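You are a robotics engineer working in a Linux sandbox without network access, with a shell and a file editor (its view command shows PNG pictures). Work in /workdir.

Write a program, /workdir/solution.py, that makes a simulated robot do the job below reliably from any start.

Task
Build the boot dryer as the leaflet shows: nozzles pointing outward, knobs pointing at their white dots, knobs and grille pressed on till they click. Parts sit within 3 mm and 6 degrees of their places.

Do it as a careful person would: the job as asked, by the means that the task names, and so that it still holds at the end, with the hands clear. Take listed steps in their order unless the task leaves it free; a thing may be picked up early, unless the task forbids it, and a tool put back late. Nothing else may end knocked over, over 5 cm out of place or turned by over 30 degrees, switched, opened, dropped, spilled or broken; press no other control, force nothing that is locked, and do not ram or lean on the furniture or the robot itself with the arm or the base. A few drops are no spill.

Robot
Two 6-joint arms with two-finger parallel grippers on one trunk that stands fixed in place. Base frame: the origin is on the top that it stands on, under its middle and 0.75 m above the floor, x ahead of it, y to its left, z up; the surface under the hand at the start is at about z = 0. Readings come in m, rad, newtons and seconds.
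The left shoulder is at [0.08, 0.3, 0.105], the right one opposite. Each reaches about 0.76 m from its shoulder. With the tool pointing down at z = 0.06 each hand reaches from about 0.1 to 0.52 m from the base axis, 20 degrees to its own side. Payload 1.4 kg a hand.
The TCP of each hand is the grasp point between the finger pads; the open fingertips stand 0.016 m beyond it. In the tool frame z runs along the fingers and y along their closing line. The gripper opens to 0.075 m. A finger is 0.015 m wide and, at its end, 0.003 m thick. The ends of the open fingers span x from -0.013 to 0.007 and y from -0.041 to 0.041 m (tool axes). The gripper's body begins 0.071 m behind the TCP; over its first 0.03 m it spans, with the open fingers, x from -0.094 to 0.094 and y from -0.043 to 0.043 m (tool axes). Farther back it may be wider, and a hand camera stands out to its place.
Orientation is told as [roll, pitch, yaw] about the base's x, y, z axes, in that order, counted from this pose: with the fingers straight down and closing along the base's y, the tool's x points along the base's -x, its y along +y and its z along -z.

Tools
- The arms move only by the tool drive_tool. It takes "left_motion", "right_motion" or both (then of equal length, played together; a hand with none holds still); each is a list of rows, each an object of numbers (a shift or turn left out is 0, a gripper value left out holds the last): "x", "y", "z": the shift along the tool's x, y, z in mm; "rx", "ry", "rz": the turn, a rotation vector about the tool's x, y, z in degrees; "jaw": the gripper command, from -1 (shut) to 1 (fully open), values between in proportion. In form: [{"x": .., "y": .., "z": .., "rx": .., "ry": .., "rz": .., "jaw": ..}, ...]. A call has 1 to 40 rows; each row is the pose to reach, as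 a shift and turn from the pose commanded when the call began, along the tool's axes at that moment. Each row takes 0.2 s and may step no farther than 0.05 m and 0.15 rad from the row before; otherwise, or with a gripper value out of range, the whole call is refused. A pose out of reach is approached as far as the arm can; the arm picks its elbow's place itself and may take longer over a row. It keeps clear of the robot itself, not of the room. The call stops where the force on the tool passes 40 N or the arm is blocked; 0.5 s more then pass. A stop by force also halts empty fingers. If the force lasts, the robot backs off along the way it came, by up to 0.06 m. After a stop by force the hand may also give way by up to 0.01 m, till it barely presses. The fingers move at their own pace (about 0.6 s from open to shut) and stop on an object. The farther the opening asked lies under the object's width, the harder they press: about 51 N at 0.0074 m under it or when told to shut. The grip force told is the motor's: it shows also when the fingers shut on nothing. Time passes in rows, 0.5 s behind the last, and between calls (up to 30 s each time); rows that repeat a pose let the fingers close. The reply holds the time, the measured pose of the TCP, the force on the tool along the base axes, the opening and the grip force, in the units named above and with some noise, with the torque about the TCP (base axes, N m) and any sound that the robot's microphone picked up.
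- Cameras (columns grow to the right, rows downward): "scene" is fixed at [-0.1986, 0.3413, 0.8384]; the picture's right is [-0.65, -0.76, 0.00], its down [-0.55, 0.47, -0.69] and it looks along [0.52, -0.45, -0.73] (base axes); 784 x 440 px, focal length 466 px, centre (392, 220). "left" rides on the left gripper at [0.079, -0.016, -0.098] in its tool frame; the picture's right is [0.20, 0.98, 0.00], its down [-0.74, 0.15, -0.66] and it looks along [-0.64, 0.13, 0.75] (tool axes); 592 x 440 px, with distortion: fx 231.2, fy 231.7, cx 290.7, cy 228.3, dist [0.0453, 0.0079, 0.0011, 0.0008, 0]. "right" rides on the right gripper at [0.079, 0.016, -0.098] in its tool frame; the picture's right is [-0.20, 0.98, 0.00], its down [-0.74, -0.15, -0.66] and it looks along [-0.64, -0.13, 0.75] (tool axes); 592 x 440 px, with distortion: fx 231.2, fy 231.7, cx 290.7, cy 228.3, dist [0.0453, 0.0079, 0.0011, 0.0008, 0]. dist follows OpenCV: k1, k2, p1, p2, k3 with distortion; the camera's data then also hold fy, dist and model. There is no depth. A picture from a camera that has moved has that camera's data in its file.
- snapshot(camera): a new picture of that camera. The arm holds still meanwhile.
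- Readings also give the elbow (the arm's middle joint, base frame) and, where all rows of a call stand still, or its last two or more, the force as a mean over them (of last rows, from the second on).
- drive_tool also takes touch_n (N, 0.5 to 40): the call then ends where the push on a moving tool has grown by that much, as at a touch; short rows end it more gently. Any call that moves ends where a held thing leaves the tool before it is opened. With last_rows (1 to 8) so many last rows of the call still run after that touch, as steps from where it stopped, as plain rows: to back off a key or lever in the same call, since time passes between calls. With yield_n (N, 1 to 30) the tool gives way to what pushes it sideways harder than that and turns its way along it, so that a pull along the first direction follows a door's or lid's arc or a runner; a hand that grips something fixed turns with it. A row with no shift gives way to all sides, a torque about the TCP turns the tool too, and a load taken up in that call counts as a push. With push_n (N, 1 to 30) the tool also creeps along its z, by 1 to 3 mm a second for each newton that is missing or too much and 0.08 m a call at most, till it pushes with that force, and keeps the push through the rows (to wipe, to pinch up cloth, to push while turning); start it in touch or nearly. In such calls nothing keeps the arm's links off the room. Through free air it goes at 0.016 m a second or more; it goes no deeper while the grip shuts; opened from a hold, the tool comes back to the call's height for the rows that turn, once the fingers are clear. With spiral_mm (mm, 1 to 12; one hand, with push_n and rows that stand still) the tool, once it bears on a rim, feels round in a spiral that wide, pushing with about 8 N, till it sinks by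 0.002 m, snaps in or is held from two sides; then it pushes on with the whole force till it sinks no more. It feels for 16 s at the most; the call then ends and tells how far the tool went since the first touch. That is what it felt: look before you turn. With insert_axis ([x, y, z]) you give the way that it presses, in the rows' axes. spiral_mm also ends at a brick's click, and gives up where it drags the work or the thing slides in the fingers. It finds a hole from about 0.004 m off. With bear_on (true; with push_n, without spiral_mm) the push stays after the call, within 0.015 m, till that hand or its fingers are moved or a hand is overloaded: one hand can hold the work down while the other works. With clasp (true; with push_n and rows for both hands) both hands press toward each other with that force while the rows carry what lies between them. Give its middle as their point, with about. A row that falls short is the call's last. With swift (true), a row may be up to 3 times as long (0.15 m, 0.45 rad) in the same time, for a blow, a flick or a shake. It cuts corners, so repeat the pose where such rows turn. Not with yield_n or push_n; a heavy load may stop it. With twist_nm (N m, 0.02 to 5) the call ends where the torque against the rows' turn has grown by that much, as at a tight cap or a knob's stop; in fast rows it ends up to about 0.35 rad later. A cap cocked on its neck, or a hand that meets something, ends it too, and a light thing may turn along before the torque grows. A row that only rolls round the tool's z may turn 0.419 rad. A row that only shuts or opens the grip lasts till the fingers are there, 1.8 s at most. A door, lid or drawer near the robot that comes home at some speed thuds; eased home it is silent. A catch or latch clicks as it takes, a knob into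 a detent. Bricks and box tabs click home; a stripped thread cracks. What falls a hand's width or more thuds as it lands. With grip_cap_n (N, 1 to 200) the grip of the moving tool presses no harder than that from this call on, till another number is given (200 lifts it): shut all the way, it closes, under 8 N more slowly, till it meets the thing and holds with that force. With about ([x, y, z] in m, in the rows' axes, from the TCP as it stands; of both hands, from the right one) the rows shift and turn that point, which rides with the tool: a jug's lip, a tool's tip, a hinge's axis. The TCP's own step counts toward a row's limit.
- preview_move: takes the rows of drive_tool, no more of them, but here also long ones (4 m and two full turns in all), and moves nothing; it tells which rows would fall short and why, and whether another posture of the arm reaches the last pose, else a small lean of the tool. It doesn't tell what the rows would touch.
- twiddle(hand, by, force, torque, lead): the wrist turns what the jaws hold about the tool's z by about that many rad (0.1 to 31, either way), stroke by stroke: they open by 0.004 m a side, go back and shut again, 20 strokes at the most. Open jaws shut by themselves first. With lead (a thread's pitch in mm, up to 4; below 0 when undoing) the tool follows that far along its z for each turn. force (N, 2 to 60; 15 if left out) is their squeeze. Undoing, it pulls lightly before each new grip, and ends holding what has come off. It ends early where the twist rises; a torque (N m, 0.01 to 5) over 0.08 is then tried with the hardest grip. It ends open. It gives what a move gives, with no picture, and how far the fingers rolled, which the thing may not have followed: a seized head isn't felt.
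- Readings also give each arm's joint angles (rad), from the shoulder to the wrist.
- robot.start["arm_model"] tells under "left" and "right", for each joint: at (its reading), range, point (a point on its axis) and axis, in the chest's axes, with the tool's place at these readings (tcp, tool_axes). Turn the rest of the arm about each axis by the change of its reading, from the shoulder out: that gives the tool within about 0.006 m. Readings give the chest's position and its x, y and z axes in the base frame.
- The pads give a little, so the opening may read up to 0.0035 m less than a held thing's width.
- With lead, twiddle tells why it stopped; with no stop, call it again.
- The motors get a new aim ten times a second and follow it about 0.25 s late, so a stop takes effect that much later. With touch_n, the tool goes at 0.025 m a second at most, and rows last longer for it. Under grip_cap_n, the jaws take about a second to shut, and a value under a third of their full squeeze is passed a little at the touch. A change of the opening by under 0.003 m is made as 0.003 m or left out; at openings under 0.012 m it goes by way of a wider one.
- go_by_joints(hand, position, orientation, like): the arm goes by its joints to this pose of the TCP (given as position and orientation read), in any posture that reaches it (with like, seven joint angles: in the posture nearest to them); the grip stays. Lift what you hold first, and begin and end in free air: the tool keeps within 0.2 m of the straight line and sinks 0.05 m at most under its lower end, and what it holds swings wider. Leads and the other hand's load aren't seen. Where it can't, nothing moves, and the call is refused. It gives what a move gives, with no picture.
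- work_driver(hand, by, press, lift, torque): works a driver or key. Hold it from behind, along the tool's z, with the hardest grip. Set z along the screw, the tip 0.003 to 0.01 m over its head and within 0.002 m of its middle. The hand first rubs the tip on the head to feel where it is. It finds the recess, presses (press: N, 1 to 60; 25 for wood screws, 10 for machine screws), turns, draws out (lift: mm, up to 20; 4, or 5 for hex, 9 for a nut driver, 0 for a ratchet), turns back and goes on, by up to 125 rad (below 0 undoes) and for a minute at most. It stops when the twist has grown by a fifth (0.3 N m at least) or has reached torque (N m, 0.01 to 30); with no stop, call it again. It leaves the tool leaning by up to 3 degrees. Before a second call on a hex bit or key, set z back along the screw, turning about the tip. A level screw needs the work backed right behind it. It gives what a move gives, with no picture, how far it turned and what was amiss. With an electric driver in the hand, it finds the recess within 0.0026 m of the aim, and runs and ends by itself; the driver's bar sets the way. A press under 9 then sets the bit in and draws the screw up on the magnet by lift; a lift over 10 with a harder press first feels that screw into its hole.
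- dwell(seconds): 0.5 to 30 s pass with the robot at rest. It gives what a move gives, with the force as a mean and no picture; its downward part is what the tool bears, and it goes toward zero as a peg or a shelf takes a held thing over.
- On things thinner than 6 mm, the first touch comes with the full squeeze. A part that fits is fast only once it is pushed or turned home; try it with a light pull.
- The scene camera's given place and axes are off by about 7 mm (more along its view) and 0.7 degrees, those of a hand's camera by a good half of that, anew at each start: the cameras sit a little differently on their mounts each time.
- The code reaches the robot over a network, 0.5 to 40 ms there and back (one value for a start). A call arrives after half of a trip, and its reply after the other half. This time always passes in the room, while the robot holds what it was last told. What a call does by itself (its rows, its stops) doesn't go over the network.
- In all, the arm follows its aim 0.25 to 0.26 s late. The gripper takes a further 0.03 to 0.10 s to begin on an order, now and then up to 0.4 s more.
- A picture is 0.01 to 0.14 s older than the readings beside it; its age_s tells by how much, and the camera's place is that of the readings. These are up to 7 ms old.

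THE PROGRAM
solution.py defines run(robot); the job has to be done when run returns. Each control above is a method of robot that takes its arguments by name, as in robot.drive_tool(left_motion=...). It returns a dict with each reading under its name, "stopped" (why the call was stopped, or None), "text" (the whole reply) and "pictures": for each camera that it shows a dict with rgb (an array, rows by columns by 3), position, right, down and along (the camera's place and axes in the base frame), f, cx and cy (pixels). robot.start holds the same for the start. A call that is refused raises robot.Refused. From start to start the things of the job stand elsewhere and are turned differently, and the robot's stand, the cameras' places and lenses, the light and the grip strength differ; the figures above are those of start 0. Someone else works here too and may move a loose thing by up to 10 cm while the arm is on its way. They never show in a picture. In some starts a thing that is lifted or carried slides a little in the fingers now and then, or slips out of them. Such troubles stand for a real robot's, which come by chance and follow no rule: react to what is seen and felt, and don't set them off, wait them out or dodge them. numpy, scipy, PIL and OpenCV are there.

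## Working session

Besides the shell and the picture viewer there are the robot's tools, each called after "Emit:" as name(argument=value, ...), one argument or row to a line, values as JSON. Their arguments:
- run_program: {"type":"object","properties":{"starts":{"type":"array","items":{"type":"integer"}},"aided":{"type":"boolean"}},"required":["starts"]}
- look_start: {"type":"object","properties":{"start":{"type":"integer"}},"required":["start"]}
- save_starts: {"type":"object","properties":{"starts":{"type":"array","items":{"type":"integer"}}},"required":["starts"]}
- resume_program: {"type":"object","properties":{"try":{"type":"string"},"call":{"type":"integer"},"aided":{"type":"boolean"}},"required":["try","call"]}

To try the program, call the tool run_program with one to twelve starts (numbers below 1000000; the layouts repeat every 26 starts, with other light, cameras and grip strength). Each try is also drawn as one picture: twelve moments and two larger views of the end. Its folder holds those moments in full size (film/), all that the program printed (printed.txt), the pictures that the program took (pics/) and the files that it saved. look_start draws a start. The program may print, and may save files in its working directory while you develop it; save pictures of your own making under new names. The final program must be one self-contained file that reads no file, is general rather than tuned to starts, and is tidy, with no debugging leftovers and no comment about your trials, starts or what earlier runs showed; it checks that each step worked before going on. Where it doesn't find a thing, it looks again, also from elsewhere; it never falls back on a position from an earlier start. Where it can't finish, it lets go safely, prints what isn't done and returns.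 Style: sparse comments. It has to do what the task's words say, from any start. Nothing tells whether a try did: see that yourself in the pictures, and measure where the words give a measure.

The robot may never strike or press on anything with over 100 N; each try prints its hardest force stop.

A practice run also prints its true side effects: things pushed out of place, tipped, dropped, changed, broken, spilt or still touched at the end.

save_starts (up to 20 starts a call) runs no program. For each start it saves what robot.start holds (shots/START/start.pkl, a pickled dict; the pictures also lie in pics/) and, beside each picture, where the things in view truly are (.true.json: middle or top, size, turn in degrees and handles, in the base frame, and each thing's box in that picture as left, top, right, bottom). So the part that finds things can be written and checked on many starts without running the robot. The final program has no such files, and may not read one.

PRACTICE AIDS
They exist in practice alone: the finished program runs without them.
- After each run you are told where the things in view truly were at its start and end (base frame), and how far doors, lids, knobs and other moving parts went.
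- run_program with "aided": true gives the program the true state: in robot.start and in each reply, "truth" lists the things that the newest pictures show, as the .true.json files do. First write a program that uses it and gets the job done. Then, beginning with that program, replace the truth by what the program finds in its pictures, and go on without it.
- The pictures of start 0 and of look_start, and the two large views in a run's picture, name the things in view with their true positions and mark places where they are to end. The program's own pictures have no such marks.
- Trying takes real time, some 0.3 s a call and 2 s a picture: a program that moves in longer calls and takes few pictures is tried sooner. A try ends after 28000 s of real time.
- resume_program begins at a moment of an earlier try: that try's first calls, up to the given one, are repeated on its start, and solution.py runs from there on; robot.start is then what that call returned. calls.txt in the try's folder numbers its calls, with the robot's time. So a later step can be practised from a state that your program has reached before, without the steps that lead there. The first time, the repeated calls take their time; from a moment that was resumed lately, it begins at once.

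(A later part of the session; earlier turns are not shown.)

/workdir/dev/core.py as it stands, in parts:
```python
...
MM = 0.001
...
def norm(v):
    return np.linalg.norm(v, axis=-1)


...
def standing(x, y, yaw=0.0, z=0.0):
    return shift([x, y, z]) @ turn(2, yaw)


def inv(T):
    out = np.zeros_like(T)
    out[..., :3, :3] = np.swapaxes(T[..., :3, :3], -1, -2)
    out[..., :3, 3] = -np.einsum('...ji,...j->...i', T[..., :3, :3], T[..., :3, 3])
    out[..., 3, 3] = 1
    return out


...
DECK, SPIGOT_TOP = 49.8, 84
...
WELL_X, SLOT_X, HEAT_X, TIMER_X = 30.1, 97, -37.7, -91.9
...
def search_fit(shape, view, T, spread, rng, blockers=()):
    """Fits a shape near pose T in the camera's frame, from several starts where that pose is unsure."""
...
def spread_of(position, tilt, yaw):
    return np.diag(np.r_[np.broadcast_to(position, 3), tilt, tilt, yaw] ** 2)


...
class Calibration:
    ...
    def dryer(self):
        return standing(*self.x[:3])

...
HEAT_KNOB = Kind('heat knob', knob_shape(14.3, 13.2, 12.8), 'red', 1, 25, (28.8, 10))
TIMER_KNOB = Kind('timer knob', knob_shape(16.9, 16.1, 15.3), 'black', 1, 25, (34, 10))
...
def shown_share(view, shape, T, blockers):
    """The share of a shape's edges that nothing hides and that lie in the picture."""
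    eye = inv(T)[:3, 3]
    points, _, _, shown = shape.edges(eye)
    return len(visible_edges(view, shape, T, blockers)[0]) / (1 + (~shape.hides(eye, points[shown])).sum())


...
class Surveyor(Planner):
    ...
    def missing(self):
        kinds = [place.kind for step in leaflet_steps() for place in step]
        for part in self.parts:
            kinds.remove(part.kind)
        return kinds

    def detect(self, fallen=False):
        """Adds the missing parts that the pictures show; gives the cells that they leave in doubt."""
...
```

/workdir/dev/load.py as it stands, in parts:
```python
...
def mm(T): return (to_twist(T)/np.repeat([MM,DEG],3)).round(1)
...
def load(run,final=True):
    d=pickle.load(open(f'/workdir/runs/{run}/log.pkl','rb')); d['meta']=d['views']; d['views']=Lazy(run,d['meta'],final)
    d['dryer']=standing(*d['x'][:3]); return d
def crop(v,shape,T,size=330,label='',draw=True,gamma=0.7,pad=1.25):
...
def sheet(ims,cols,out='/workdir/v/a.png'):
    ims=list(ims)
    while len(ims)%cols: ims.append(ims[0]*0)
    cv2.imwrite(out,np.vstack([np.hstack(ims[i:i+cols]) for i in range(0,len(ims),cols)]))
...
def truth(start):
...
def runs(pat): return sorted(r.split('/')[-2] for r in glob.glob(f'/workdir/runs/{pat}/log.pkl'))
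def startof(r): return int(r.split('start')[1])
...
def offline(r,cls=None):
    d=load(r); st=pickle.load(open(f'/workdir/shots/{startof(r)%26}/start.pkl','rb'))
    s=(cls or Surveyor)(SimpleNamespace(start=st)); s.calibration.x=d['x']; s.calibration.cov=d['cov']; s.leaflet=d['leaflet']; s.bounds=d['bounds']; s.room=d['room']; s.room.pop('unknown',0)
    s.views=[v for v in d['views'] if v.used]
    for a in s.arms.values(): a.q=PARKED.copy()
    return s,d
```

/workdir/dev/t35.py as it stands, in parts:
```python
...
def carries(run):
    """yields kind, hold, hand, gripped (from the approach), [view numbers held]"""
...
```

View /workdir/v/a.png

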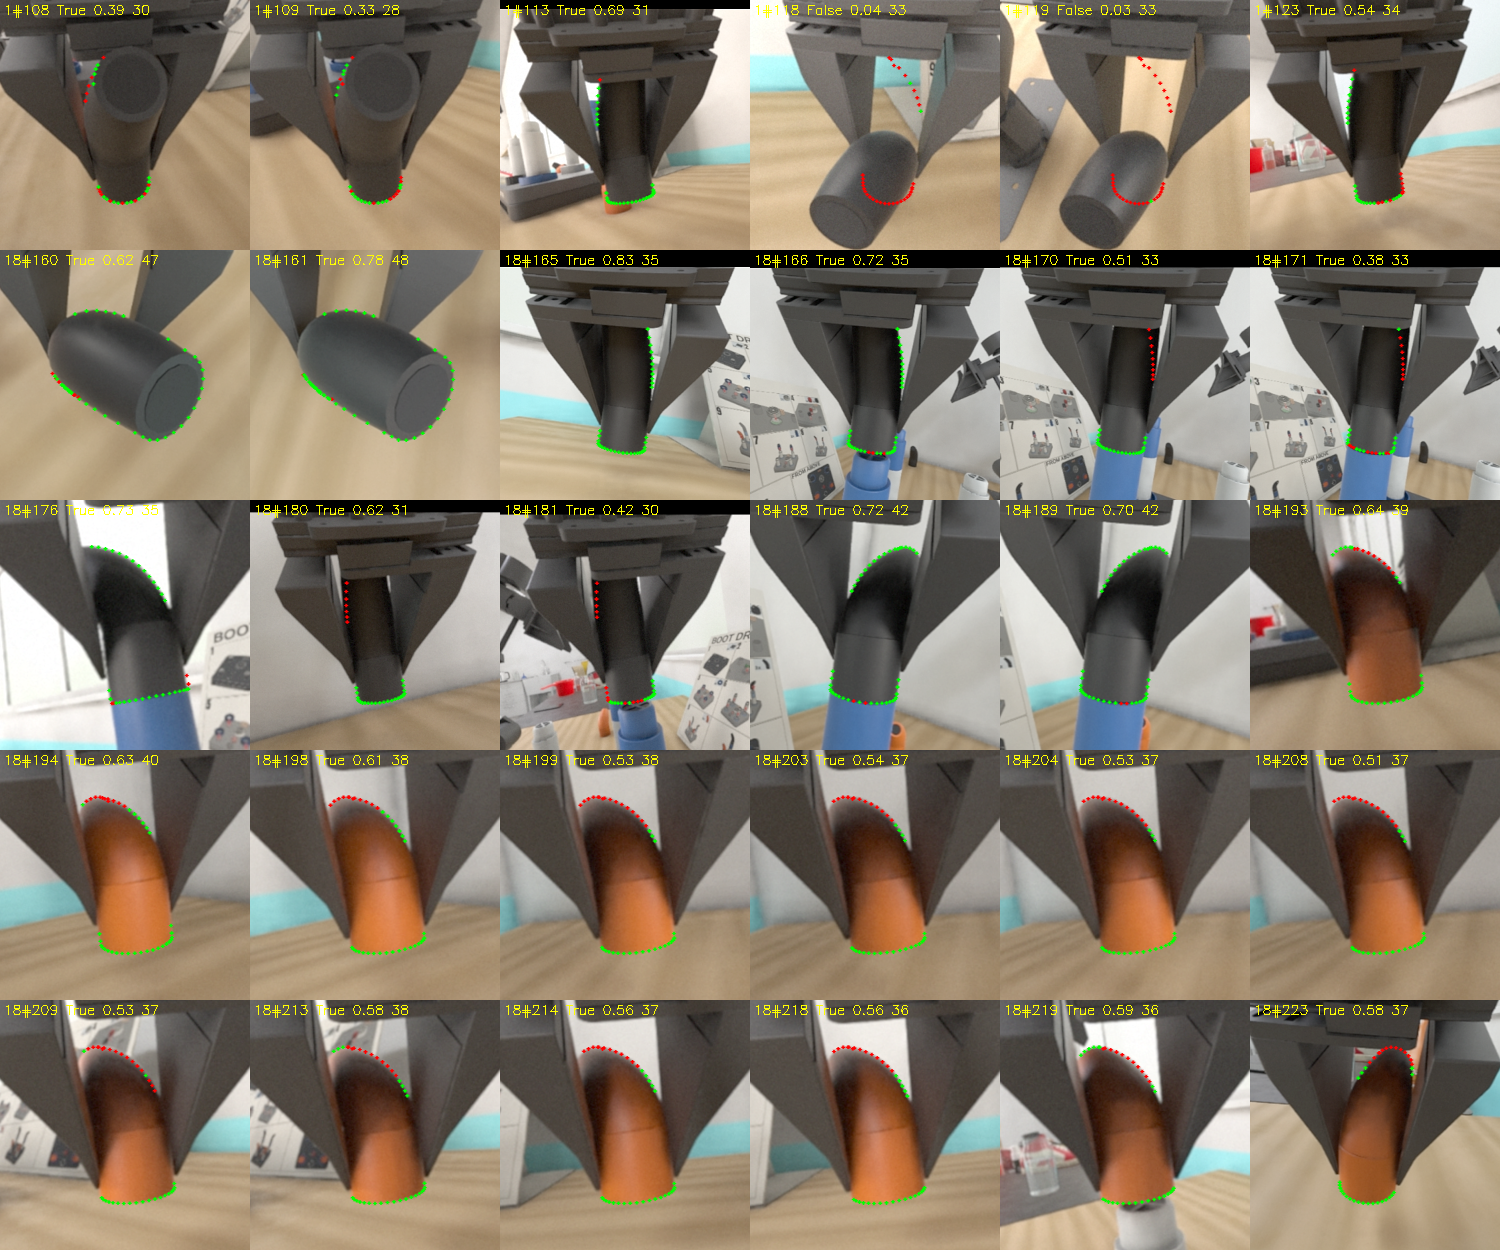

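```bash
cd /workdir/dev; cat > t38.py <<'E'
from load import *
import core,time
def first_views(d):
    n=next((i for i,e in enumerate(d['meta']) if any(x[2]=='approach' for x in e['notes'])),len(d['meta']))
    return [d['views'][i] for i in range(n)]
if __name__=='__main__':
  for r in runs(sys.argv[1]):
    s,d=offline(r); s.views=first_views(d); t=time.time()
    res=[]; f=core.confirm
    def conf(shape,poses,*a):
        p,sh=f(shape,poses,*a); res.append((shape,p,sh)); return p,sh
    core.confirm=conf
    s.detect(); core.confirm=f
    D,T=truth(startof(r)); out=[]
    C=s.calibration.dryer@inv(D)
    for p in s.parts:
        c=[mm(inv(C@t)@p.pose) for k,t in T if k is p.kind]
        sh=max(x[2] for x in res if x[0] is p.kind.shape and norm((x[1]-p.pose)[:3,3])<0.01)
        e=min(c,key=lambda e:norm(e[:2])) if c else None
        out.append(f"{p.kind.name[:4]} {sh:.2f}"+(f" {norm(e[:2]):.0f}" if c else '')+(f"/{e[5]:.0f}" if c and p.kind.swivels else ''))
    false=sorted([round(x[2],2) for x in res if not any(p.kind.shape is x[0] and norm((x[1]-p.pose)[:3,3])<0.02 for p in s.parts)])[-4:]
    print(r,len(s.views),round(time.time()-t),'missing',[k.name for k in s.missing()],' | '.join(out),'false',false,flush=True)
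E
(timeout 570 python3 t38.py '016*' > /tmp/a.txt 2>&1 &) ; timeout 570 python3 t38.py '012_start3*' > /tmp/b.txt 2>&1; sleep 5; cat /tmp/a.txt /tmp/b.txt
```

```text
016_start1 27 8 missing [] shoe 0.86 3/0 | shoe 0.85 2/-0 | air  0.77 3 | drip 0.82 4 | drip 0.83 5 | drip 0.81 1 | air  0.76 3 | ceda 0.69 2 | boot 0.65 3/-1 | drip 0.70 3 | exte 0.67 4 | heat 0.74 | air  0.74 3 | exte 0.64 3 | time 0.78 | air  0.62 3 | gril 0.38 | filt 0.81 | boot 0.66 4/-1 false [np.float64(0.14), np.float64(0.23), np.float64(0.36), np.float64(0.44)]
016_start18 27 8 missing [] shoe 0.83 1/-0 | drip 0.89 1 | drip 0.87 2 | drip 0.82 3 | exte 0.77 1 | boot 0.72 1/-0 | shoe 0.70 3/0 | air  0.74 1 | drip 0.78 2 | air  0.73 1 | air  0.70 2 | boot 0.68 894/75 | time 0.83 | ceda 0.52 4 | air  0.71 5 | filt 0.76 0 | heat 0.77 | exte 0.66 1 | gril 0.39 false [np.float64(0.19), np.float64(0.22), np.float64(0.26), np.float64(0.3)]
016_start3 30 8 missing [] shoe 0.86 2/0 | shoe 0.84 1/-1 | air  0.80 1 | boot 0.78 2/-1 | air  0.79 2 | time 0.82 | exte 0.75 1 | drip 0.87 2 | drip 0.85 2 | exte 0.78 3 | drip 0.81 3 | air  0.72 1 | air  0.74 2 | boot 0.74 1/0 | drip 0.82 3 | ceda 0.59 1 | heat 0.77 | gril 0.38 | filt 0.84 false [np.float64(0.22), np.float64(0.23), np.float64(0.25), np.float64(0.3)]
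016_start5 31 8 missing [] shoe 0.84 2/-1 | drip 0.86 3 | shoe 0.81 2/-1 | drip 0.88 2 | air  0.80 1 | exte 0.76 4 | drip 0.82 2 | air  0.82 2 | drip 0.86 3 | heat 0.86 | exte 0.78 3 | time 0.85 | boot 0.60 4/-1 | air  0.75 2 | ceda 0.63 3 | filt 0.80 | gril 0.45 | boot 0.74 4/0 | air  0.65 4 false [np.float64(0.25), np.float64(0.26), np.float64(0.27), np.float64(0.32)]
012_start31 28 8 missing ['air tube'] shoe 0.84 2/-1 | drip 0.86 2 | shoe 0.78 3/-1 | exte 0.78 4 | drip 0.85 3 | drip 0.83 2 | boot 0.75 5/0 | boot 0.71 4/1 | air  0.69 4 | drip 0.82 5 | time 0.86 | heat 0.82 | air  0.71 3 | exte 0.79 2 | air  0.67 3 | gril 0.36 | filt 0.73 | ceda 0.46 3 false [np.float64(0.25), np.float64(0.28), np.float64(0.28), np.float64(0.33)]
012_start34 27 7 missing [] gril 0.93 | shoe 0.85 1/1 | drip 0.88 1 | heat 0.82 | air  0.79 1 | exte 0.81 2 | drip 0.87 1 | air  0.76 2 | boot 0.79 2/-0 | shoe 0.79 1/-0 | air  0.76 1 | time 0.85 | boot 0.86 873/29 | exte 0.71 2 | ceda 0.52 2 | air  0.68 0 | filt 0.79 1 | drip 0.48 7 | drip 0.22 12 false [np.float64(0.25), np.float64(0.26), np.float64(0.3), np.float64(0.31)]
012_start35 27 8 missing [] shoe 0.82 2/1 | exte 0.78 2 | drip 0.86 2 | boot 0.85 860/-34 | drip 0.84 3 | drip 0.85 4 | air  0.80 3 | shoe 0.77 4/0 | exte 0.79 2 | drip 0.85 4 | air  0.73 3 | boot 0.71 4/1 | gril 0.60 | time 0.78 | air  0.72 3 | air  0.62 4 | heat 0.76 | filt 0.73 4 | ceda 0.61 3 false [np.float64(0.23), np.float64(0.25), np.float64(0.26), np.float64(0.36)]
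012_start36 29 8 missing ['extension'] shoe 0.75 1/1 | drip 0.78 2 | exte 0.73 1 | drip 0.77 2 | drip 0.77 1 | drip 0.78 2 | shoe 0.77 2/-0 | heat 0.80 | air  0.65 1 | time 0.75 | ceda 0.47 2 | boot 0.59 2/-1 | boot 0.76 956/-106 | air  0.62 1 | filt 0.68 3 | air  0.66 1 | air  0.56 0 | gril 0.34 false [np.float64(0.3), np.float64(0.31), np.float64(0.32), np.float64(0.38)]
012_start38 30 7 missing [] air  0.78 1 | boot 0.82 728/74 | heat 0.78 | drip 0.88 3 | drip 0.86 4 | shoe 0.71 4/2 | shoe 0.78 3/1 | air  0.74 2 | drip 0.82 5 | gril 0.58 | exte 0.71 2 | exte 0.64 4 | ceda 0.55 4 | time 0.80 | filt 0.82 2 | boot 0.76 3/1 | drip 0.67 2 | air  0.66 1 | air  0.67 3 false [np.float64(0.29), np.float64(0.35), np.float64(0.37), np.float64(0.46)]
012_start39 27 8 missing [] shoe 0.87 2/-1 | drip 0.89 1 | boot 0.85 798/-111 | drip 0.86 2 | drip 0.87 3 | exte 0.78 4 | shoe 0.76 1/-0 | air  0.78 3 | drip 0.83 2 | air  0.77 2 | boot 0.71 5/0 | air  0.74 1 | time 0.82 | ceda 0.68 3 | air  0.70 1 | heat 0.81 | gril 0.47 | exte 0.72 4 | filt 0.83 2 false [np.float64(0.25), np.float64(0.26), np.float64(0.3), np.float64(0.37)]
```

```bash
cd /workdir/runs; grep -h -B1 "    inspect" 016*/debug.txt 015*/debug.txt | grep "measure" | awk '{$1="";$2="";$3=""; print}' | sort | cut -c1-90 | awk '{k=$1; c[k]++; if (c[k]<=9) print}'
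```

```text
   air tube [-0. -2.1 0.3 -0.5 -0.1 -8.3] 0.8 118
   air tube [-0.4 0. 0.8 0.3 0.5 14.7] 0.75 110
   air tube [-0.8 0.1 0.5 0.2 -0.4 -3.8] 0.8 109
   air tube [-0.8 0.9 -0.8 -0.1 -0. 7.1] 0.83 109
   air tube [-0.9 0.3 0.7 -0. 0. -4. ] 0.84 111
   air tube [-1. -0.6 0. -0.2 0.1 -9.8] 0.69 114
   air tube [-1. -0.7 0.1 -0.1 -0.1 -8.3] 0.85 110
   air tube [-1.2 -1.9 0.3 -0.9 0.2 8. ] 0.79 110
   air tube [-1.4 -0.4 1.3 -0. -0.4 0.5] 0.72 109
   boot nozzle [ -0.2 0.4 -1.5 2.4 1. -14.9] 0.56 69
   boot nozzle [ 0.7 -1.2 -2.6 -1.3 0.4 13.3] 0.64 73
   boot nozzle [ 0.9 -0.3 -0.1 1. 1.2 -2.1] 0.65 75
   boot nozzle [ 1. -0.1 -3. 0.2 -0.9 -4.4] 0.77 78
   boot nozzle [ 1. -0.5 -1.2 -0.2 -0.7 0.5] 0.8 75
   boot nozzle [ 2.3 0.5 -2.8 0.2 -0.7 -2. ] 0.77 76
   boot nozzle [ 2.4 0. -0.5 1.6 -1.4 -1.2] 0.58 83
   boot nozzle [-1.8 0.3 -0.9 0.5 2.6 4.2] 0.69 66
   boot nozzle [-2. -0.4 -2.1 -0.4 0.9 -1.9] 0.74 72
   cedar block [ 0.4 -1.7 3.6 -0.9 -1. -2.4] 0.54 48
   cedar block [ 0.9 -0.9 1.9 -0.2 -0.6 0.7] 0.51 45
   cedar block [-1.2 0.4 3.6 0.5 0.8 -0.9] 0.6 48
   drip cup [ 0.2 -0.5 1.3 0.8 -0.1 -0. ] 0.74 127
   drip cup [ 0.2 0.6 1.1 0.2 -0.9 -3.6] 0.75 119
   drip cup [ 0.6 1.3 1. 1.3 -0. 5.5] 0.69 129
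   drip cup [ 0.7 0.1 0.9 -0.4 -0.4 9.8] 0.75 138
   drip cup [-0.4 -0.1 0.4 0.1 -0.7 -7. ] 0.78 105
   drip cup [-0.4 0.2 1.2 -0.1 -0.4 10.2] 0.81 125
   drip cup [-0.4 0.7 0.9 0.2 -0.3 -9.6] 0.73 126
   drip cup [-0.5 -0.6 1.4 0.5 -0.1 -9.2] 0.75 138
   drip cup [-0.6 -0.3 1.2 -0. -1. -1.6] 0.76 131
   extension [ 0.3 -0.8 -2.6 -0.3 -0.6 10.6] 0.74 104
   extension [ 0.3 1. -2.6 0.2 -0.5 -12.5] 0.71 104
   extension [-0.1 -0.2 -2.2 0.6 -0.4 -6.1] 0.65 111
   extension [-0.3 0.5 -2.4 -0.7 0.1 -1.3] 0.69 104
   extension [-0.3 0.6 -2.2 -0.3 -0.5 0. ] 0.77 106
   extension [-1.9 -0.7 -2.2 -0.4 1.5 2.9] 0.61 109
   filter [ 0.6 -0.7 0.7 -0.3 0.5 -0.2] 0.69 106
   filter [ 1. 0.5 2.3 -0.2 0.3 0.1] 0.8 110
   filter [-1.3 0.6 0.3 0.1 -0.6 0.5] 0.76 108
   grille [ 0.4 -1. -0.7 -0.6 0.6 0.2] 0.93 189
   grille [ 1.1 -0.4 -0.7 -0.6 0.2 -10.9] 0.92 189
   grille [-0.2 0.1 -0.9 -0.4 0.3 -0.5] 0.92 189
   heat knob [ 0.5 1.2 1.5 -0.2 -0.4 3.3] 0.86 61
   heat knob [-0.4 0.4 0.6 -0.2 0.3 2.3] 0.8 61
   heat knob [0.3 1.9 1.9 0.4 0.2 7.1] 0.84 61
   shoe nozzle [ 0.6 0.9 -2.2 -0.6 1.9 -1.2] 0.81 55
   shoe nozzle [ 1.4 0.6 -1.2 -0.3 -0.4 0.6] 0.77 87
   shoe nozzle [0. 0.4 1. 0.6 3.5 2.3] 0.82 57
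   timer knob [ 0.7 -1. 1.8 -1.7 -1.2 2.6] 0.58 61
   timer knob [-0.5 -0.3 1.1 -1.5 0. -1.7] 0.6 61
   timer knob [-1.1 -0.4 1.4 -0.9 0.9 -3.4] 0.71 60
```

```bash
cd /workdir/runs; sed -n 20,75p 016_start1/debug.txt | cut -c1-190; cat ../dev/exp3.py
```

```text
    measure 27 approach cedar block [-4.3 -1.1  2.8 -0.1 -0.1  0.3] 0.62 79
!! 125:FAILED the hand would come too near the robot in approach
125s CARRY cedar block left place from [  76. -161.] to [97.  0.] yaw -90 tilt 30 w 41 score 73 keep 17 wall 115
    measure 28 approach cedar block [ 5.5 -3.  -3.4  0.2 -0.  -0.6] 0.46 78
    measure 29 approach cedar block [-0.6  2.1 -0.4 -0.1  0.4  0.4] 0.49 78
      settle False [ 0.1 -1.   2.6] [-0.1  0.2 -0.1]
      settle True [0.  0.8 0.7] [ 0.  -0.3  0. ]
    grasp gap -0.1 force 54.9
    held 30 True [-0.8  3.1 -0.9 -2.3 -0.9 -0.1] 0.63 64
!! 150:held cedar block #30 True [-0.8  3.1 -0.9 -2.3 -0.9 -0.1]
    held 31 True [-0.   0.4 -0.6 -0.7  0.   0. ] 0.62 64
    sight 31 left True [ 0.4 -0.7  1.  -0.2 -0.1 -0.2] 0.56 201
      settle False [ 1.1 -0.3 -0.7] [-0.1  0.  -0.1]
      settle False [-1.   0.8 -0.5] [ 0.1 -0.1 -0.3]
      press 6 [-0.4  0.  -2. ] z 24.8 F [-1.1, 1.6, 6.6] False
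    slide True miss [-1.9  0.7  0.2]
    sight 32 left True [-0.6  0.4 -1.2 -0.   0.1  0.1] 0.4 214
    measure 32 inspect cedar block [ 0.9 -0.9  1.9 -0.2 -0.6  0.7] 0.51 45
    inspect cedar block [ 0.9 -0.9  1.9 -0.2 -0.6  0.7] done True
179s CARRY filter left place from [259. 299.] to [30.  0.] yaw -90 tilt 12 w 6 score 85 keep 17 wall 157
    measure 33 approach filter [-2.2  0.9  1.3  0.2 -0.3  0.9] 0.81 135
    measure 33 review grille [-2.7 -5.6 -0.7 -0.  -0.  -0. ] 0.74 193
    measure 34 approach filter [-0.2  0.3 -0.1  0.1 -0.2  0.6] 0.76 134
      settle True [-0.3  0.3 -0.8] [ 0.2 -0.  -0.4]
      settle False [-0.4  0.1 -0. ] [ 0.  0. -0.]
    grasp gap -1.0 force 55.1
    held 35 True [ 1.4  0.   0.1  0.5 -0.   0. ] 0.72 80
    held 36 True [ 0.2 -0.1  0.1 -0.1 -0.4  0.5] 0.74 81
    sight 36 left True [-0.2  0.   0.2  0.3 -0.2  0.1] 0.58 257
      settle True [-0.3 -0.  -0.9] [-0.2  0.2 -0.1]
      settle False [ 0.2 -0.1  1.7] [ 0.   0.1 -0.2]
      press 6 [-0.6 -0.1 -0.9] z 38.4 F [-0.4, 0.6, 6.9] False
    slide True miss [ 0.3 -0.1 -0.4]
    sight 37 left True [-0.2  0.7 -1.3  0.3 -0.1  0.1] 0.6 289
    measure 37 inspect filter [-1.3  0.6  0.3  0.1 -0.6  0.5] 0.76 108
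    inspect filter [-1.3  0.6  0.3  0.1 -0.6  0.5] done True
219s CARRY grille left place from [242. 195.] to [30.  0.] yaw -80 tilt 12 w 60 score 85 keep 17 wall 194
    measure 38 approach grille [ 1.   0.6  0.7 -0.   0.  -0. ] 0.88 212
    measure 39 approach grille [ -0.9  -0.1  -0.3  -0.3   0.2 -10.8] 0.85 212
      settle True [-0.3  0.2  0.2] [-0.2  0.   0.1]
      settle True [-0.2 -0.3 -0.5] [ 0.1 -0.  -0. ]
    grasp gap -1.4 force 55.3
    held 40 True [-0.5 -0.2  1.1  0.3 -0.3 -1.6] 0.85 190
    held 41 True [-0.1 -0.4  0.2 -0.3 -0.   0. ] 0.9 190
    sight 41 left True [-0.5  0.2 -0.3  0.   0.1 -0. ] 0.6 164
      settle False [-0.  -0.3 -1.8] [-0.   0.1 -0. ]
      settle False [-1.3 -0.2  2.3] [ 0.  -0.2 -0.2]
      press 15 [-0.6  0.2 -0.6] z 49.5 F [-1.1, -0.2, 15.6] False
      text ['heard: snap']
      press 25 [ 0.3 -0.4 -1.4] z 48.0 F [-1.3, -1.1, 25.3] False
      press 34 [-0.3 -0.2 -0.1] z 47.9 F [-0.4, 1.2, 31.3] False
    slide True miss [0.2 0.7 1.9]
    sight 42 left True [-0.3 -0.1 -0.1 -0.1  0.1 -0.1] 0.6 171
    measure 42 inspect grille [-0.2  0.1 -0.9 -0.4  0.3 -0.5] 0.92 189
    inspect grille [-0.2  0.1 -0.9 -0.4  0.3 -0.5] done True
278s CARRY heat knob right place from [ 426. -274.] to [-38.   0.] yaw 90 tilt 18 w 29 score 83 keep 17 wall 256
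import sys; sys.path.insert(0,'/workdir/dev')
from debug import *
import debug
DATA=[]
def wobble(arm,move,tool,theta,force):
    foot=move.held[:3,3]; place=move.place
    P=shift(apply(arm.tool,foot[None])[0]); base=tool(place.entry-1)
    C=shift(apply(base,foot[None])[0])
    phi=np.linspace(0,2.5*np.pi,21); amp=theta*np.minimum(1,np.minimum(phi,phi[::-1])/(np.pi/4))
    poses=np.array([C@from_twist(np.r_[0,0,0,a*np.cos(p),a*np.sin(p),0])@inv(C)@base for a,p in zip(amp,phi)])
    path=arm.joints(poses)
    arm.follow(path[1:],0.006,bias=arm.bearing(foot,force))
def dither(arm,move,tool,force,rng):
    q=arm.joints(tool(move.place.entry))+arm.bearing(move.held[:3,3],force)
    rows=np.repeat(rng.choice([-1.6,1.6],(8,6)),2,0)*FRICTION
    arm.drive(chain(SHOULDER[arm.hand],in_range(arm.hand,np.r_[q+rows,[q]],0.004))[-1])
def put_on(self,arm,move):
    place,part=move.place,move.part; rng=np.random.default_rng(0); foot=None
    self.retarget(move)
    seated=self.calibration.dryer@move.target@inv(move.held)
    self.go(arm,arm.joints(raised(seated,(place.entry-place.seat+16)*MM)),None,part,move.held)
    for block in range(6):
        tool=self.line_up(arm,move); foot=move.held[:3,3]; R=self.calibration.dryer[:3,:3]
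        def state(): 
            m=-arm.miss(tool(place.entry),foot)@R*1000; return np.r_[m,to_twist(inv(tool(place.entry)@move.held)@arm.tool@move.held)[3:]/DEG]
        for k in range(6):
            o=shift(R@np.r_[rng.normal(0,0.0011,2),0]); t=lambda h: o@tool(h)
            arm.settle(t(place.entry+2.5),foot,0.0007,2)
            arm.line_to(t(place.entry-7),0.003); a=state(); v='-'; b=c=a
            if a[2]>-3.5:
                arm.press(foot,8); b=c=state()
                if b[2]>-3.5:
                    v=['press','wob3','wob5','dither'][sum(x[1]!='-' for x in DATA if x[0]==part.kind.name)%4]
                    if v=='press': arm.press(foot,18)
                    elif v=='dither': dither(arm,move,tool,5,rng); arm.press(foot,8)
                    else: wobble(arm,move,tool,int(v[3])*DEG,4); arm.press(foot,8)
                    c=state()
            DATA.append((part.kind.name,v,block,a,b,c)); say('TRIAL',part.kind.name,v,a,b[:3],c)
            self.feel(arm,part)
            arm.line_to(raised(arm.tool,(3.5-state()[2])*MM),0.006)
            if arm.adrift: arm.anchor()
        arm.line_to(tool(place.entry+10))
    pickle.dump(DATA,open('data.pkl','wb'))
    old(self,arm,move)
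old=Builder.put_on; Builder.put_on=put_on
init=Builder.__init__
def _i(s,r): init(s,r); s.steps=s.steps[:1]
Builder.__init__=_i
```

```bash
cd /workdir/dev; cat > t39.py <<'E'
from load import *
rng=np.random.default_rng(0); ims=[]
for r in runs('016*'):
    d=load(r,False); meta=d['meta']
    for kind,x in((HEAT_KNOB,HEAT_X),(TIMER_KNOB,TIMER_X)):
        n0=next((i for i,e in enumerate(meta) if any(k[0]==kind.name and k[2]=='inspect' for k in e['notes'])),None)
        if n0 is None: continue
        P=standing(x*MM,0,np.pi/2,DECK*MM); out=[]
        for i in range(n0,min(n0+45,len(meta))):
            D=[k[1] for k in meta[i]['notes'] if k[0]=='dryer' and k[3]>0.4]
            if not D: continue
            v=d['views'][i]; T=D[0]@P
            if shown_share(v,kind.shape,T,[])<0.9: continue
            f=search_fit(kind.shape,v,T,spread_of(.001,.004,.06),rng)
            if f.share>0.55:
                out.append((i,round(norm(T[:3,3])*1000),mm(inv(T)@f.pose)[5].item()))
                if len(out)<4: ims.append(crop(v,kind.shape,f.pose,250,f'{r[9:]}#{i} {out[-1][2]}',pad=2.2))
        print(r,kind.name,out,np.mean([o[2] for o in out]).round(1))
    i=next(i for i,e in enumerate(meta) if any(k[0]=='filter' and k[2]=='inspect' for k in e['notes'])) if any(k[0]=='filter' and k[2]=='inspect' for e in meta for k in e['notes']) else None
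    if i:
      for i in (i,i+4,i+5):
        D=[k[1] for k in meta[i]['notes'] if k[0]=='dryer']
        if D: ims.append(crop(d['views'][i],HEAT_KNOB.shape,D[0]@standing(HEAT_X*MM,0,0,DECK*MM),250,f'{i}',draw=False,pad=1.2))
sheet(ims[:30],6)
E
timeout 500 python3 t39.py
```

```text
016_start1 heat knob [(47, 182, 4.2), (51, 152, 4.6), (52, 180, 5.3), (56, 211, 4.5), (57, 220, 4.7), (61, 243, 4.6), (62, 247, 4.5), (80, 274, 3.7)] 4.5
016_start1 timer knob [(52, 184, 0.7), (62, 270, 2.8), (63, 278, 2.9), (68, 239, 0.4)] 1.7
016_start18 heat knob [(78, 183, 7.7), (85, 192, 4.3), (96, 122, 7.9), (97, 158, 7.2), (111, 190, 7.8), (112, 204, 8.2)] 7.2
016_start18 timer knob [(97, 176, 4.4), (129, 277, 4.5), (130, 297, 4.3)] 4.4
016_start5 heat knob [(121, 187, 1.4), (125, 140, -0.6), (126, 174, -0.3), (130, 204, -0.8), (131, 215, -0.4), (135, 239, 0.2), (136, 247, -0.4), (140, 244, 0.6), (141, 248, 0.9), (156, 233, -0.1), (157, 232, -0.2), (158, 256, 0.0)] 0.0
016_start5 timer knob [(126, 189, -2.2), (140, 264, -1.3), (141, 267, -1.6)] -1.7
```

View /workdir/v/a.png

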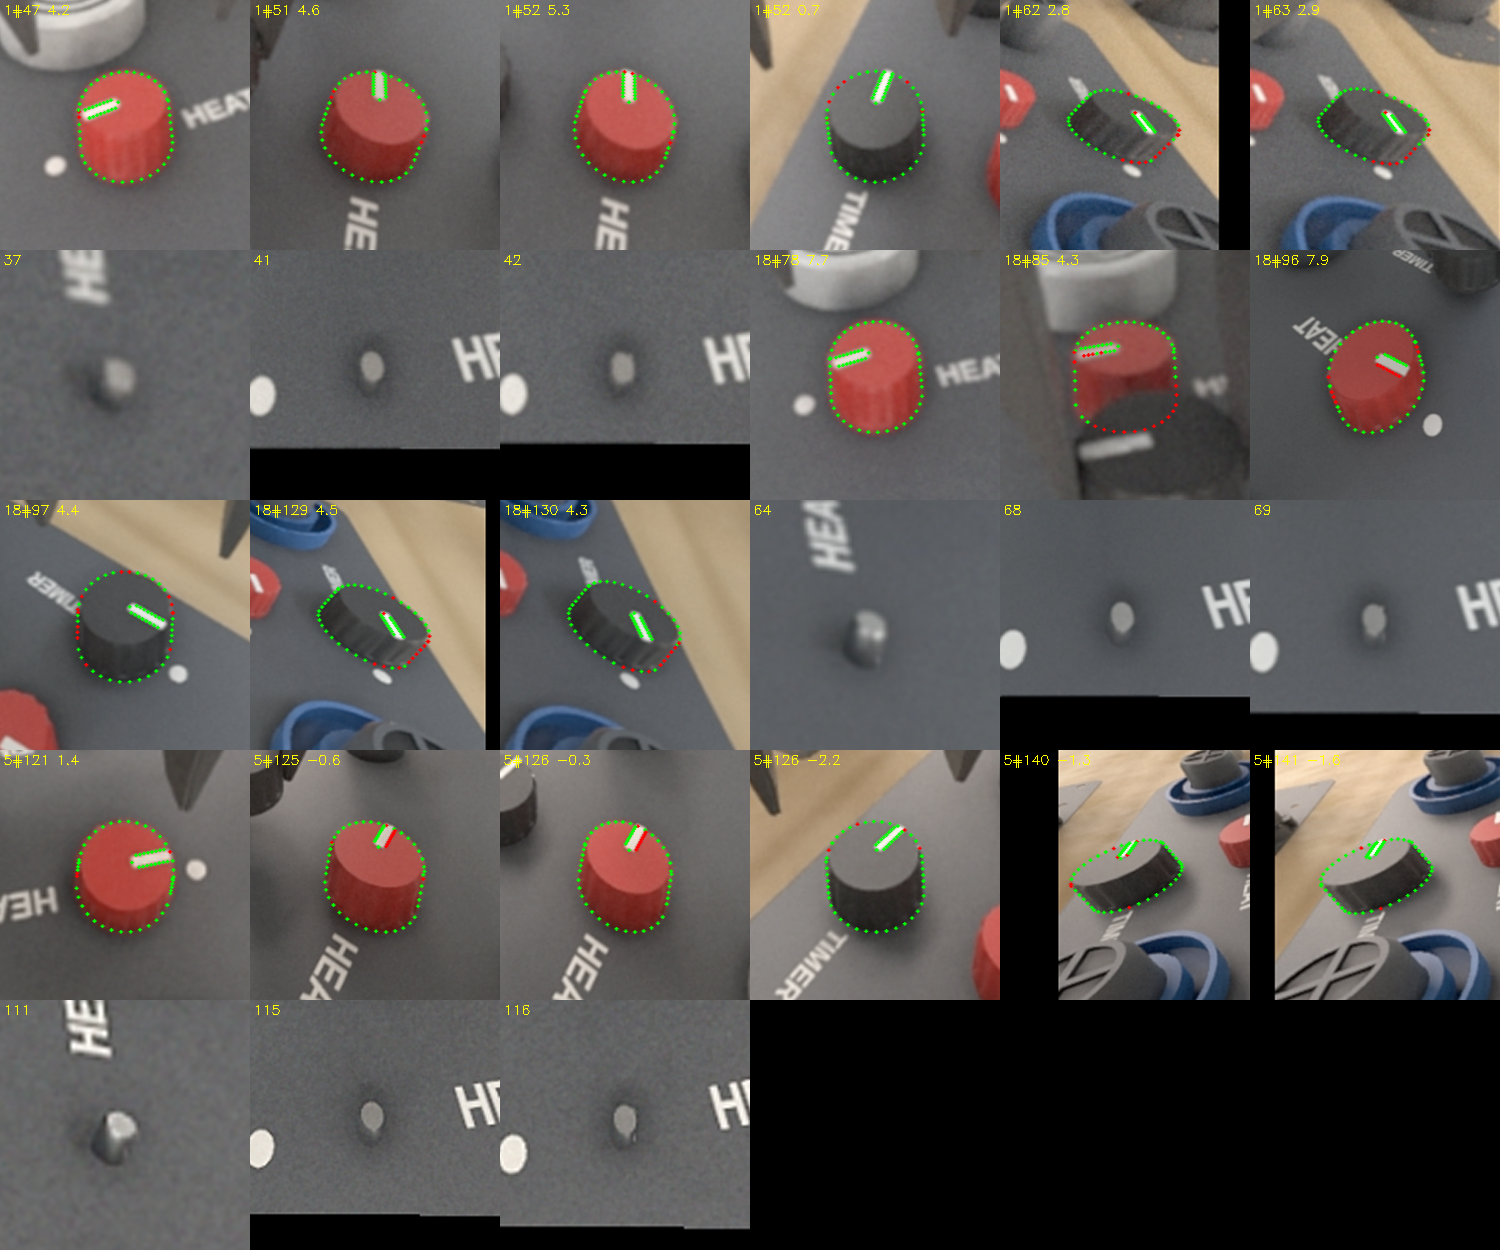

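```bash
cd /workdir/runs; for r in 016_start1 016_start18; do grep -A22 "CARRY heat\|CARRY timer" $r/debug.txt | grep -v "sight\|review" | cut -c1-150 | head -42; done; cd ../dev; timeout 300 python3 t35.py '016*' heat timer
```

```text
278s CARRY heat knob right place from [ 426. -274.] to [-38.   0.] yaw 90 tilt 18 w 29 score 83 keep 17 wall 256
    measure 43 approach heat knob [ 0.3 -1.  -1.1 -0.  -0.   0.2] 0.81 61
    measure 44 approach heat knob [-0.2  0.  -0.2  0.  -0.  -2.4] 0.8 61
      settle True [-0.4 -0.5 -0.4] [-0.1 -0.   0.1]
      settle True [ 0.4  0.1 -0.3] [-0.   0.1 -0. ]
    grasp gap -1.7 force 55.4
    held 45 True [ 0.1  0.2  0.9 -0.5  0.  -0.2] 0.76 43
    held 46 True [ 0.6  1.5  1.1 -0.2 -0.6 -0.1] 0.79 41
      settle True [ 0.1 -0.5 -1. ] [-0.3 -0.2 -0. ]
      settle False [0.2 0.5 0.7] [0.2 0.1 0. ]
      text ['heard: snap']
      press 15 [-1.1  1.1 -1.5] z 50.1 F [-0.6, -0.8, 15.9] False
      press 25 [-0.9  0.3 -0.7] z 49.5 F [1.9, -0.5, 23.4] False
      press 34 [-0.3  0.2 -0.2] z 49.3 F [2.1, 0.6, 32.7] False
    slide True miss [ 1.7 -2.4  0.5]
    measure 47 inspect heat knob [ 0.5  1.2  1.5 -0.2 -0.4  3.3] 0.86 61
    inspect heat knob [ 0.5  1.2  1.5 -0.2 -0.4  3.3] done True
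337s CARRY timer knob right place from [ 303. -190.] to [-92.   0.] yaw 90 tilt 6 w 34 score 73 keep 17 wall 315
    measure 48 approach timer knob [-0.7  0.1  1.4 -0.3 -0.  -1.6] 0.81 61
    measure 49 approach timer knob [ 0.3  0.7 -1.  -0.4  0.   0.9] 0.79 61
      settle True [0.3 0.2 0.9] [0.4 0.1 0.2]
      settle True [ 0.  -0.4 -0.9] [-0.2 -0.1 -0.1]
    grasp gap -2.0 force 55.5
    held 50 True [-0.5 -0.3  1.3 -0.1  1.  -0.9] 0.84 42
    held 51 True [ 0.3  0.1 -0.4 -0.7  0.5  0.2] 0.66 42
      settle True [ 0.6 -0.3  0.8] [-0.1 -0.2 -0.2]
      settle False [0.2 0.5 0.1] [-0.   0.   0.4]
      text ['heard: snap']
      press 15 [-0.5  0.5 -1.8] z 48.9 F [-1.6, 1.0, 15.8] False
      press 25 [-1.3  1.  -0.6] z 48.3 F [1.2, -1.0, 27.1] False
      press 34 [-0.5  0.2 -0.3] z 47.9 F [0.9, -0.2, 36.0] False
    slide True miss [ 1.4 -2.5  1.9]
    measure 52 inspect timer knob [-0.5 -0.3  1.1 -1.5  0.  -1.7] 0.6 61
    inspect timer knob [-0.5 -0.3  1.1 -1.5  0.  -1.7] done True
395s CARRY drip cup left place from [163. 492.] to [-68.  85.] yaw 150 tilt 18 w 60 score 85 keep 17 wall 380
    measure 53 approach drip cup [-0.5  1.7  0.9  0.1 -0.   0. ] 0.86 192
    measure 54 approach drip cup [ 0.1 -0.8  0.1 -0.  -0.4 10.2] 0.85 192
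593s CARRY heat knob right place from [ 372. -113.] to [-38.   0.] yaw 90 tilt 18 w 29 score 85 keep 17 wall 555
    measure 70 approach heat knob [-3.6 -3.4 -0.4 -0.1 -0.1 -5.9] 0.78 61
    measure 71 approach heat knob [ 0.3  1.6  1.4  0.  -0.  -3. ] 0.81 61
      settle True [0.8 0.5 1.4] [-0.   0.1  0.1]
      settle False [0.1 0.7 0.9] [-0.1  0.2  0.1]
    grasp gap -1.1 force 55.9
    held 72 True [0.1 2.6 2.7 2.2 0.2 3.9] 0.69 42
!! 614:held heat knob #72 True [0.1 2.6 2.7 2.2 0.2 3.9]
!! 614:FAILED the heat knob has shifted too far in the fingers in put_on
!! 614:FAILED there is no room to set down the heat knob in carry
614s CARRY heat knob right place from [ 376. -112.] to [-38.   0.] yaw 90 tilt 18 w 29 score 85 keep 17 wall 571
    measure 73 approach heat knob [ 4.6  3.4 -0.6 -0.3  0.1  0.9] 0.82 61
    measure 74 approach heat knob [-0.9 -0.5  0.8  0.  -0.  -0.9] 0.78 61
      settle True [-0.3 -0.5 -1.2] [ 0.2 -0.2  0. ]
      settle True [-0.   0.4  0.6] [-0.   0.2  0. ]
    grasp gap -1.1 force 56.4
    held 75 True [ 0.3  1.7  1.4  0.2  0.3 -1.1] 0.72 43
    held 76 True [-0.3 -0.1 -0.3 -1.4 -0.   0.2] 0.73 42
      settle False [-1.1 -0.1  0.8] [ 0.  -0.   0.1]
      settle False [ 0.9 -0.8  0.8] [-0.   0.2 -0.1]
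      press 8 [-0.3  0.2 -0.2] z 58.0 F [-0.1, 1.8, 11.3] False
      press 15 [-0.2 -0.3  0.5] z 57.8 F [-0.3, 1.3, 17.4] False
      press 25 [-1.1  0.6 -0.2] z 57.7 F [1.1, 0.6, 26.6] False
!! 670:STOP stopped in row 23 (right hand): the arm was blocked; the commanded pose is now the measured one
      text ['stopped in row 23 (right hand): the arm was blocked; the commanded pose is now the measured one']
      press 34 [ 0.1 -0.1 -0.2] z 57.5 F [0.9, 0.2, 2.6] False
    slide False miss [ 1.7 -1.5 -7.7]
!! 671:jam heat knob
    held 77 True [ 0.1 -0.2  0.2 -1.1 -0.1  0.1] 0.74 42
      settle False [0.8 0.6 0.7] [ 0.2  0.1 -0.2]
      settle False [-0.3 -0.7  1.3] [-0.1 -0.   0.1]
--
710s CARRY timer knob right place from [ 276. -138.] to [-92.   0.] yaw 90 tilt 12 w 34 score 85 keep 17 wall 669
    measure 79 approach timer knob [ 0.1  0.3  1.   0.2  0.2 -2.2] 0.8 61
    measure 80 approach timer knob [-1.   0.4 -0.3  0.  -0.  -1.2] 0.8 61
      settle True [-0.2  0.8 -0.7] [ 0.3 -0.   0.2]
      settle True [ 0.  -0.4 -0.7] [-0.1  0.  -0. ]
    grasp gap -1.2 force 55.9
    held 81 True [ 0.2 -0.7 -0.4  0.4  0.3 -2.4] 0.81 44
    held 82 True [-0.2  0.3  0.4 -0.5 -0.   0.3] 0.51 45
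      settle False [-0.6  0.   0. ] [-0.1  0.1  0.1]
      settle False [ 1.5  2.1 -0.1] [ 0.4  0.3 -0.2]
016/1 heat k w29 #45 [0.2 0.8 0.9 -1.1 0.2 0.2] [0.5 1.8 1.6 -0.9 0.2 0.3]
016/1 timer  w34 #50 [-0.2 -0.2 -0.4 -0.1 0.2 -0.3] [-0.0 -0.2 -0.6 -0.1 0.1 0.1]
016/18 heat k w29 #72 [0.2 1.3 1.8 -0.6 0.1 0.2]
016/18 heat k w29 #75 [0.2 1.3 1.6 -0.7 0.0 0.3] [0.1 1.3 1.3 -1.3 0.1 0.3] SLID[0.3 1.4 2.1 -4.3 0.0 0.4]
016/18 timer  w34 #81 [0.2 -0.8 -0.6 0.2 -0.1 -0.2] [0.1 -0.1 0.0 -0.1 0.0 -0.1] [0.1 0.4 -0.5 -0.9 0.0 0.3] [0.1 0.2 -0.7 -1.0 0.0 0.4]
016/18 timer  w34 #95 [-0.4 -0.5 0.0 0.7 0.3 -0.5] [-0.3 -0.5 -0.2 -0.2 0.1 -0.5]
016/5 heat k w29 #119 [-0.6 -0.2 -0.0 -0.8 0.1 0.3] [-0.6 -0.4 0.3 -1.0 0.0 0.3]
016/5 timer  w34 #124 [0.2 0.4 -0.2 -0.5 0.3 0.2] [0.2 0.4 -0.1 -0.1 -0.0 0.2]
```

```bash
cd /workdir/dev; cat > t40.py <<'E'
from t35 import *
ims=[]; rng=np.random.default_rng(0)
for run in runs('01[56]*'):
  for d,kind,hold,hand,held,ns in carries(run):
    if 'knob' not in kind.name: continue
    for n in [ns[0]-2,ns[0]-1]+ns[:2]:
        v=d['views'][n]
        T0=inv(v.mount)@held if n>=ns[0] else [x[1] for x in v.notes if x[2]=='approach'][0]
        f=search_fit(kind.shape,v,T0,spread_of(.001,.01,.1),rng)
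        y=mm(inv(T0)@f.pose)[5]
        ims.append(crop(v,kind.shape,f.pose,190,f'{run[:3]}/{run[9:]}#{n} {y:.1f}',pad=1.8))
sheet(ims[:48],8)
E
timeout 500 python3 t40.py
```

```text
(no output)
```

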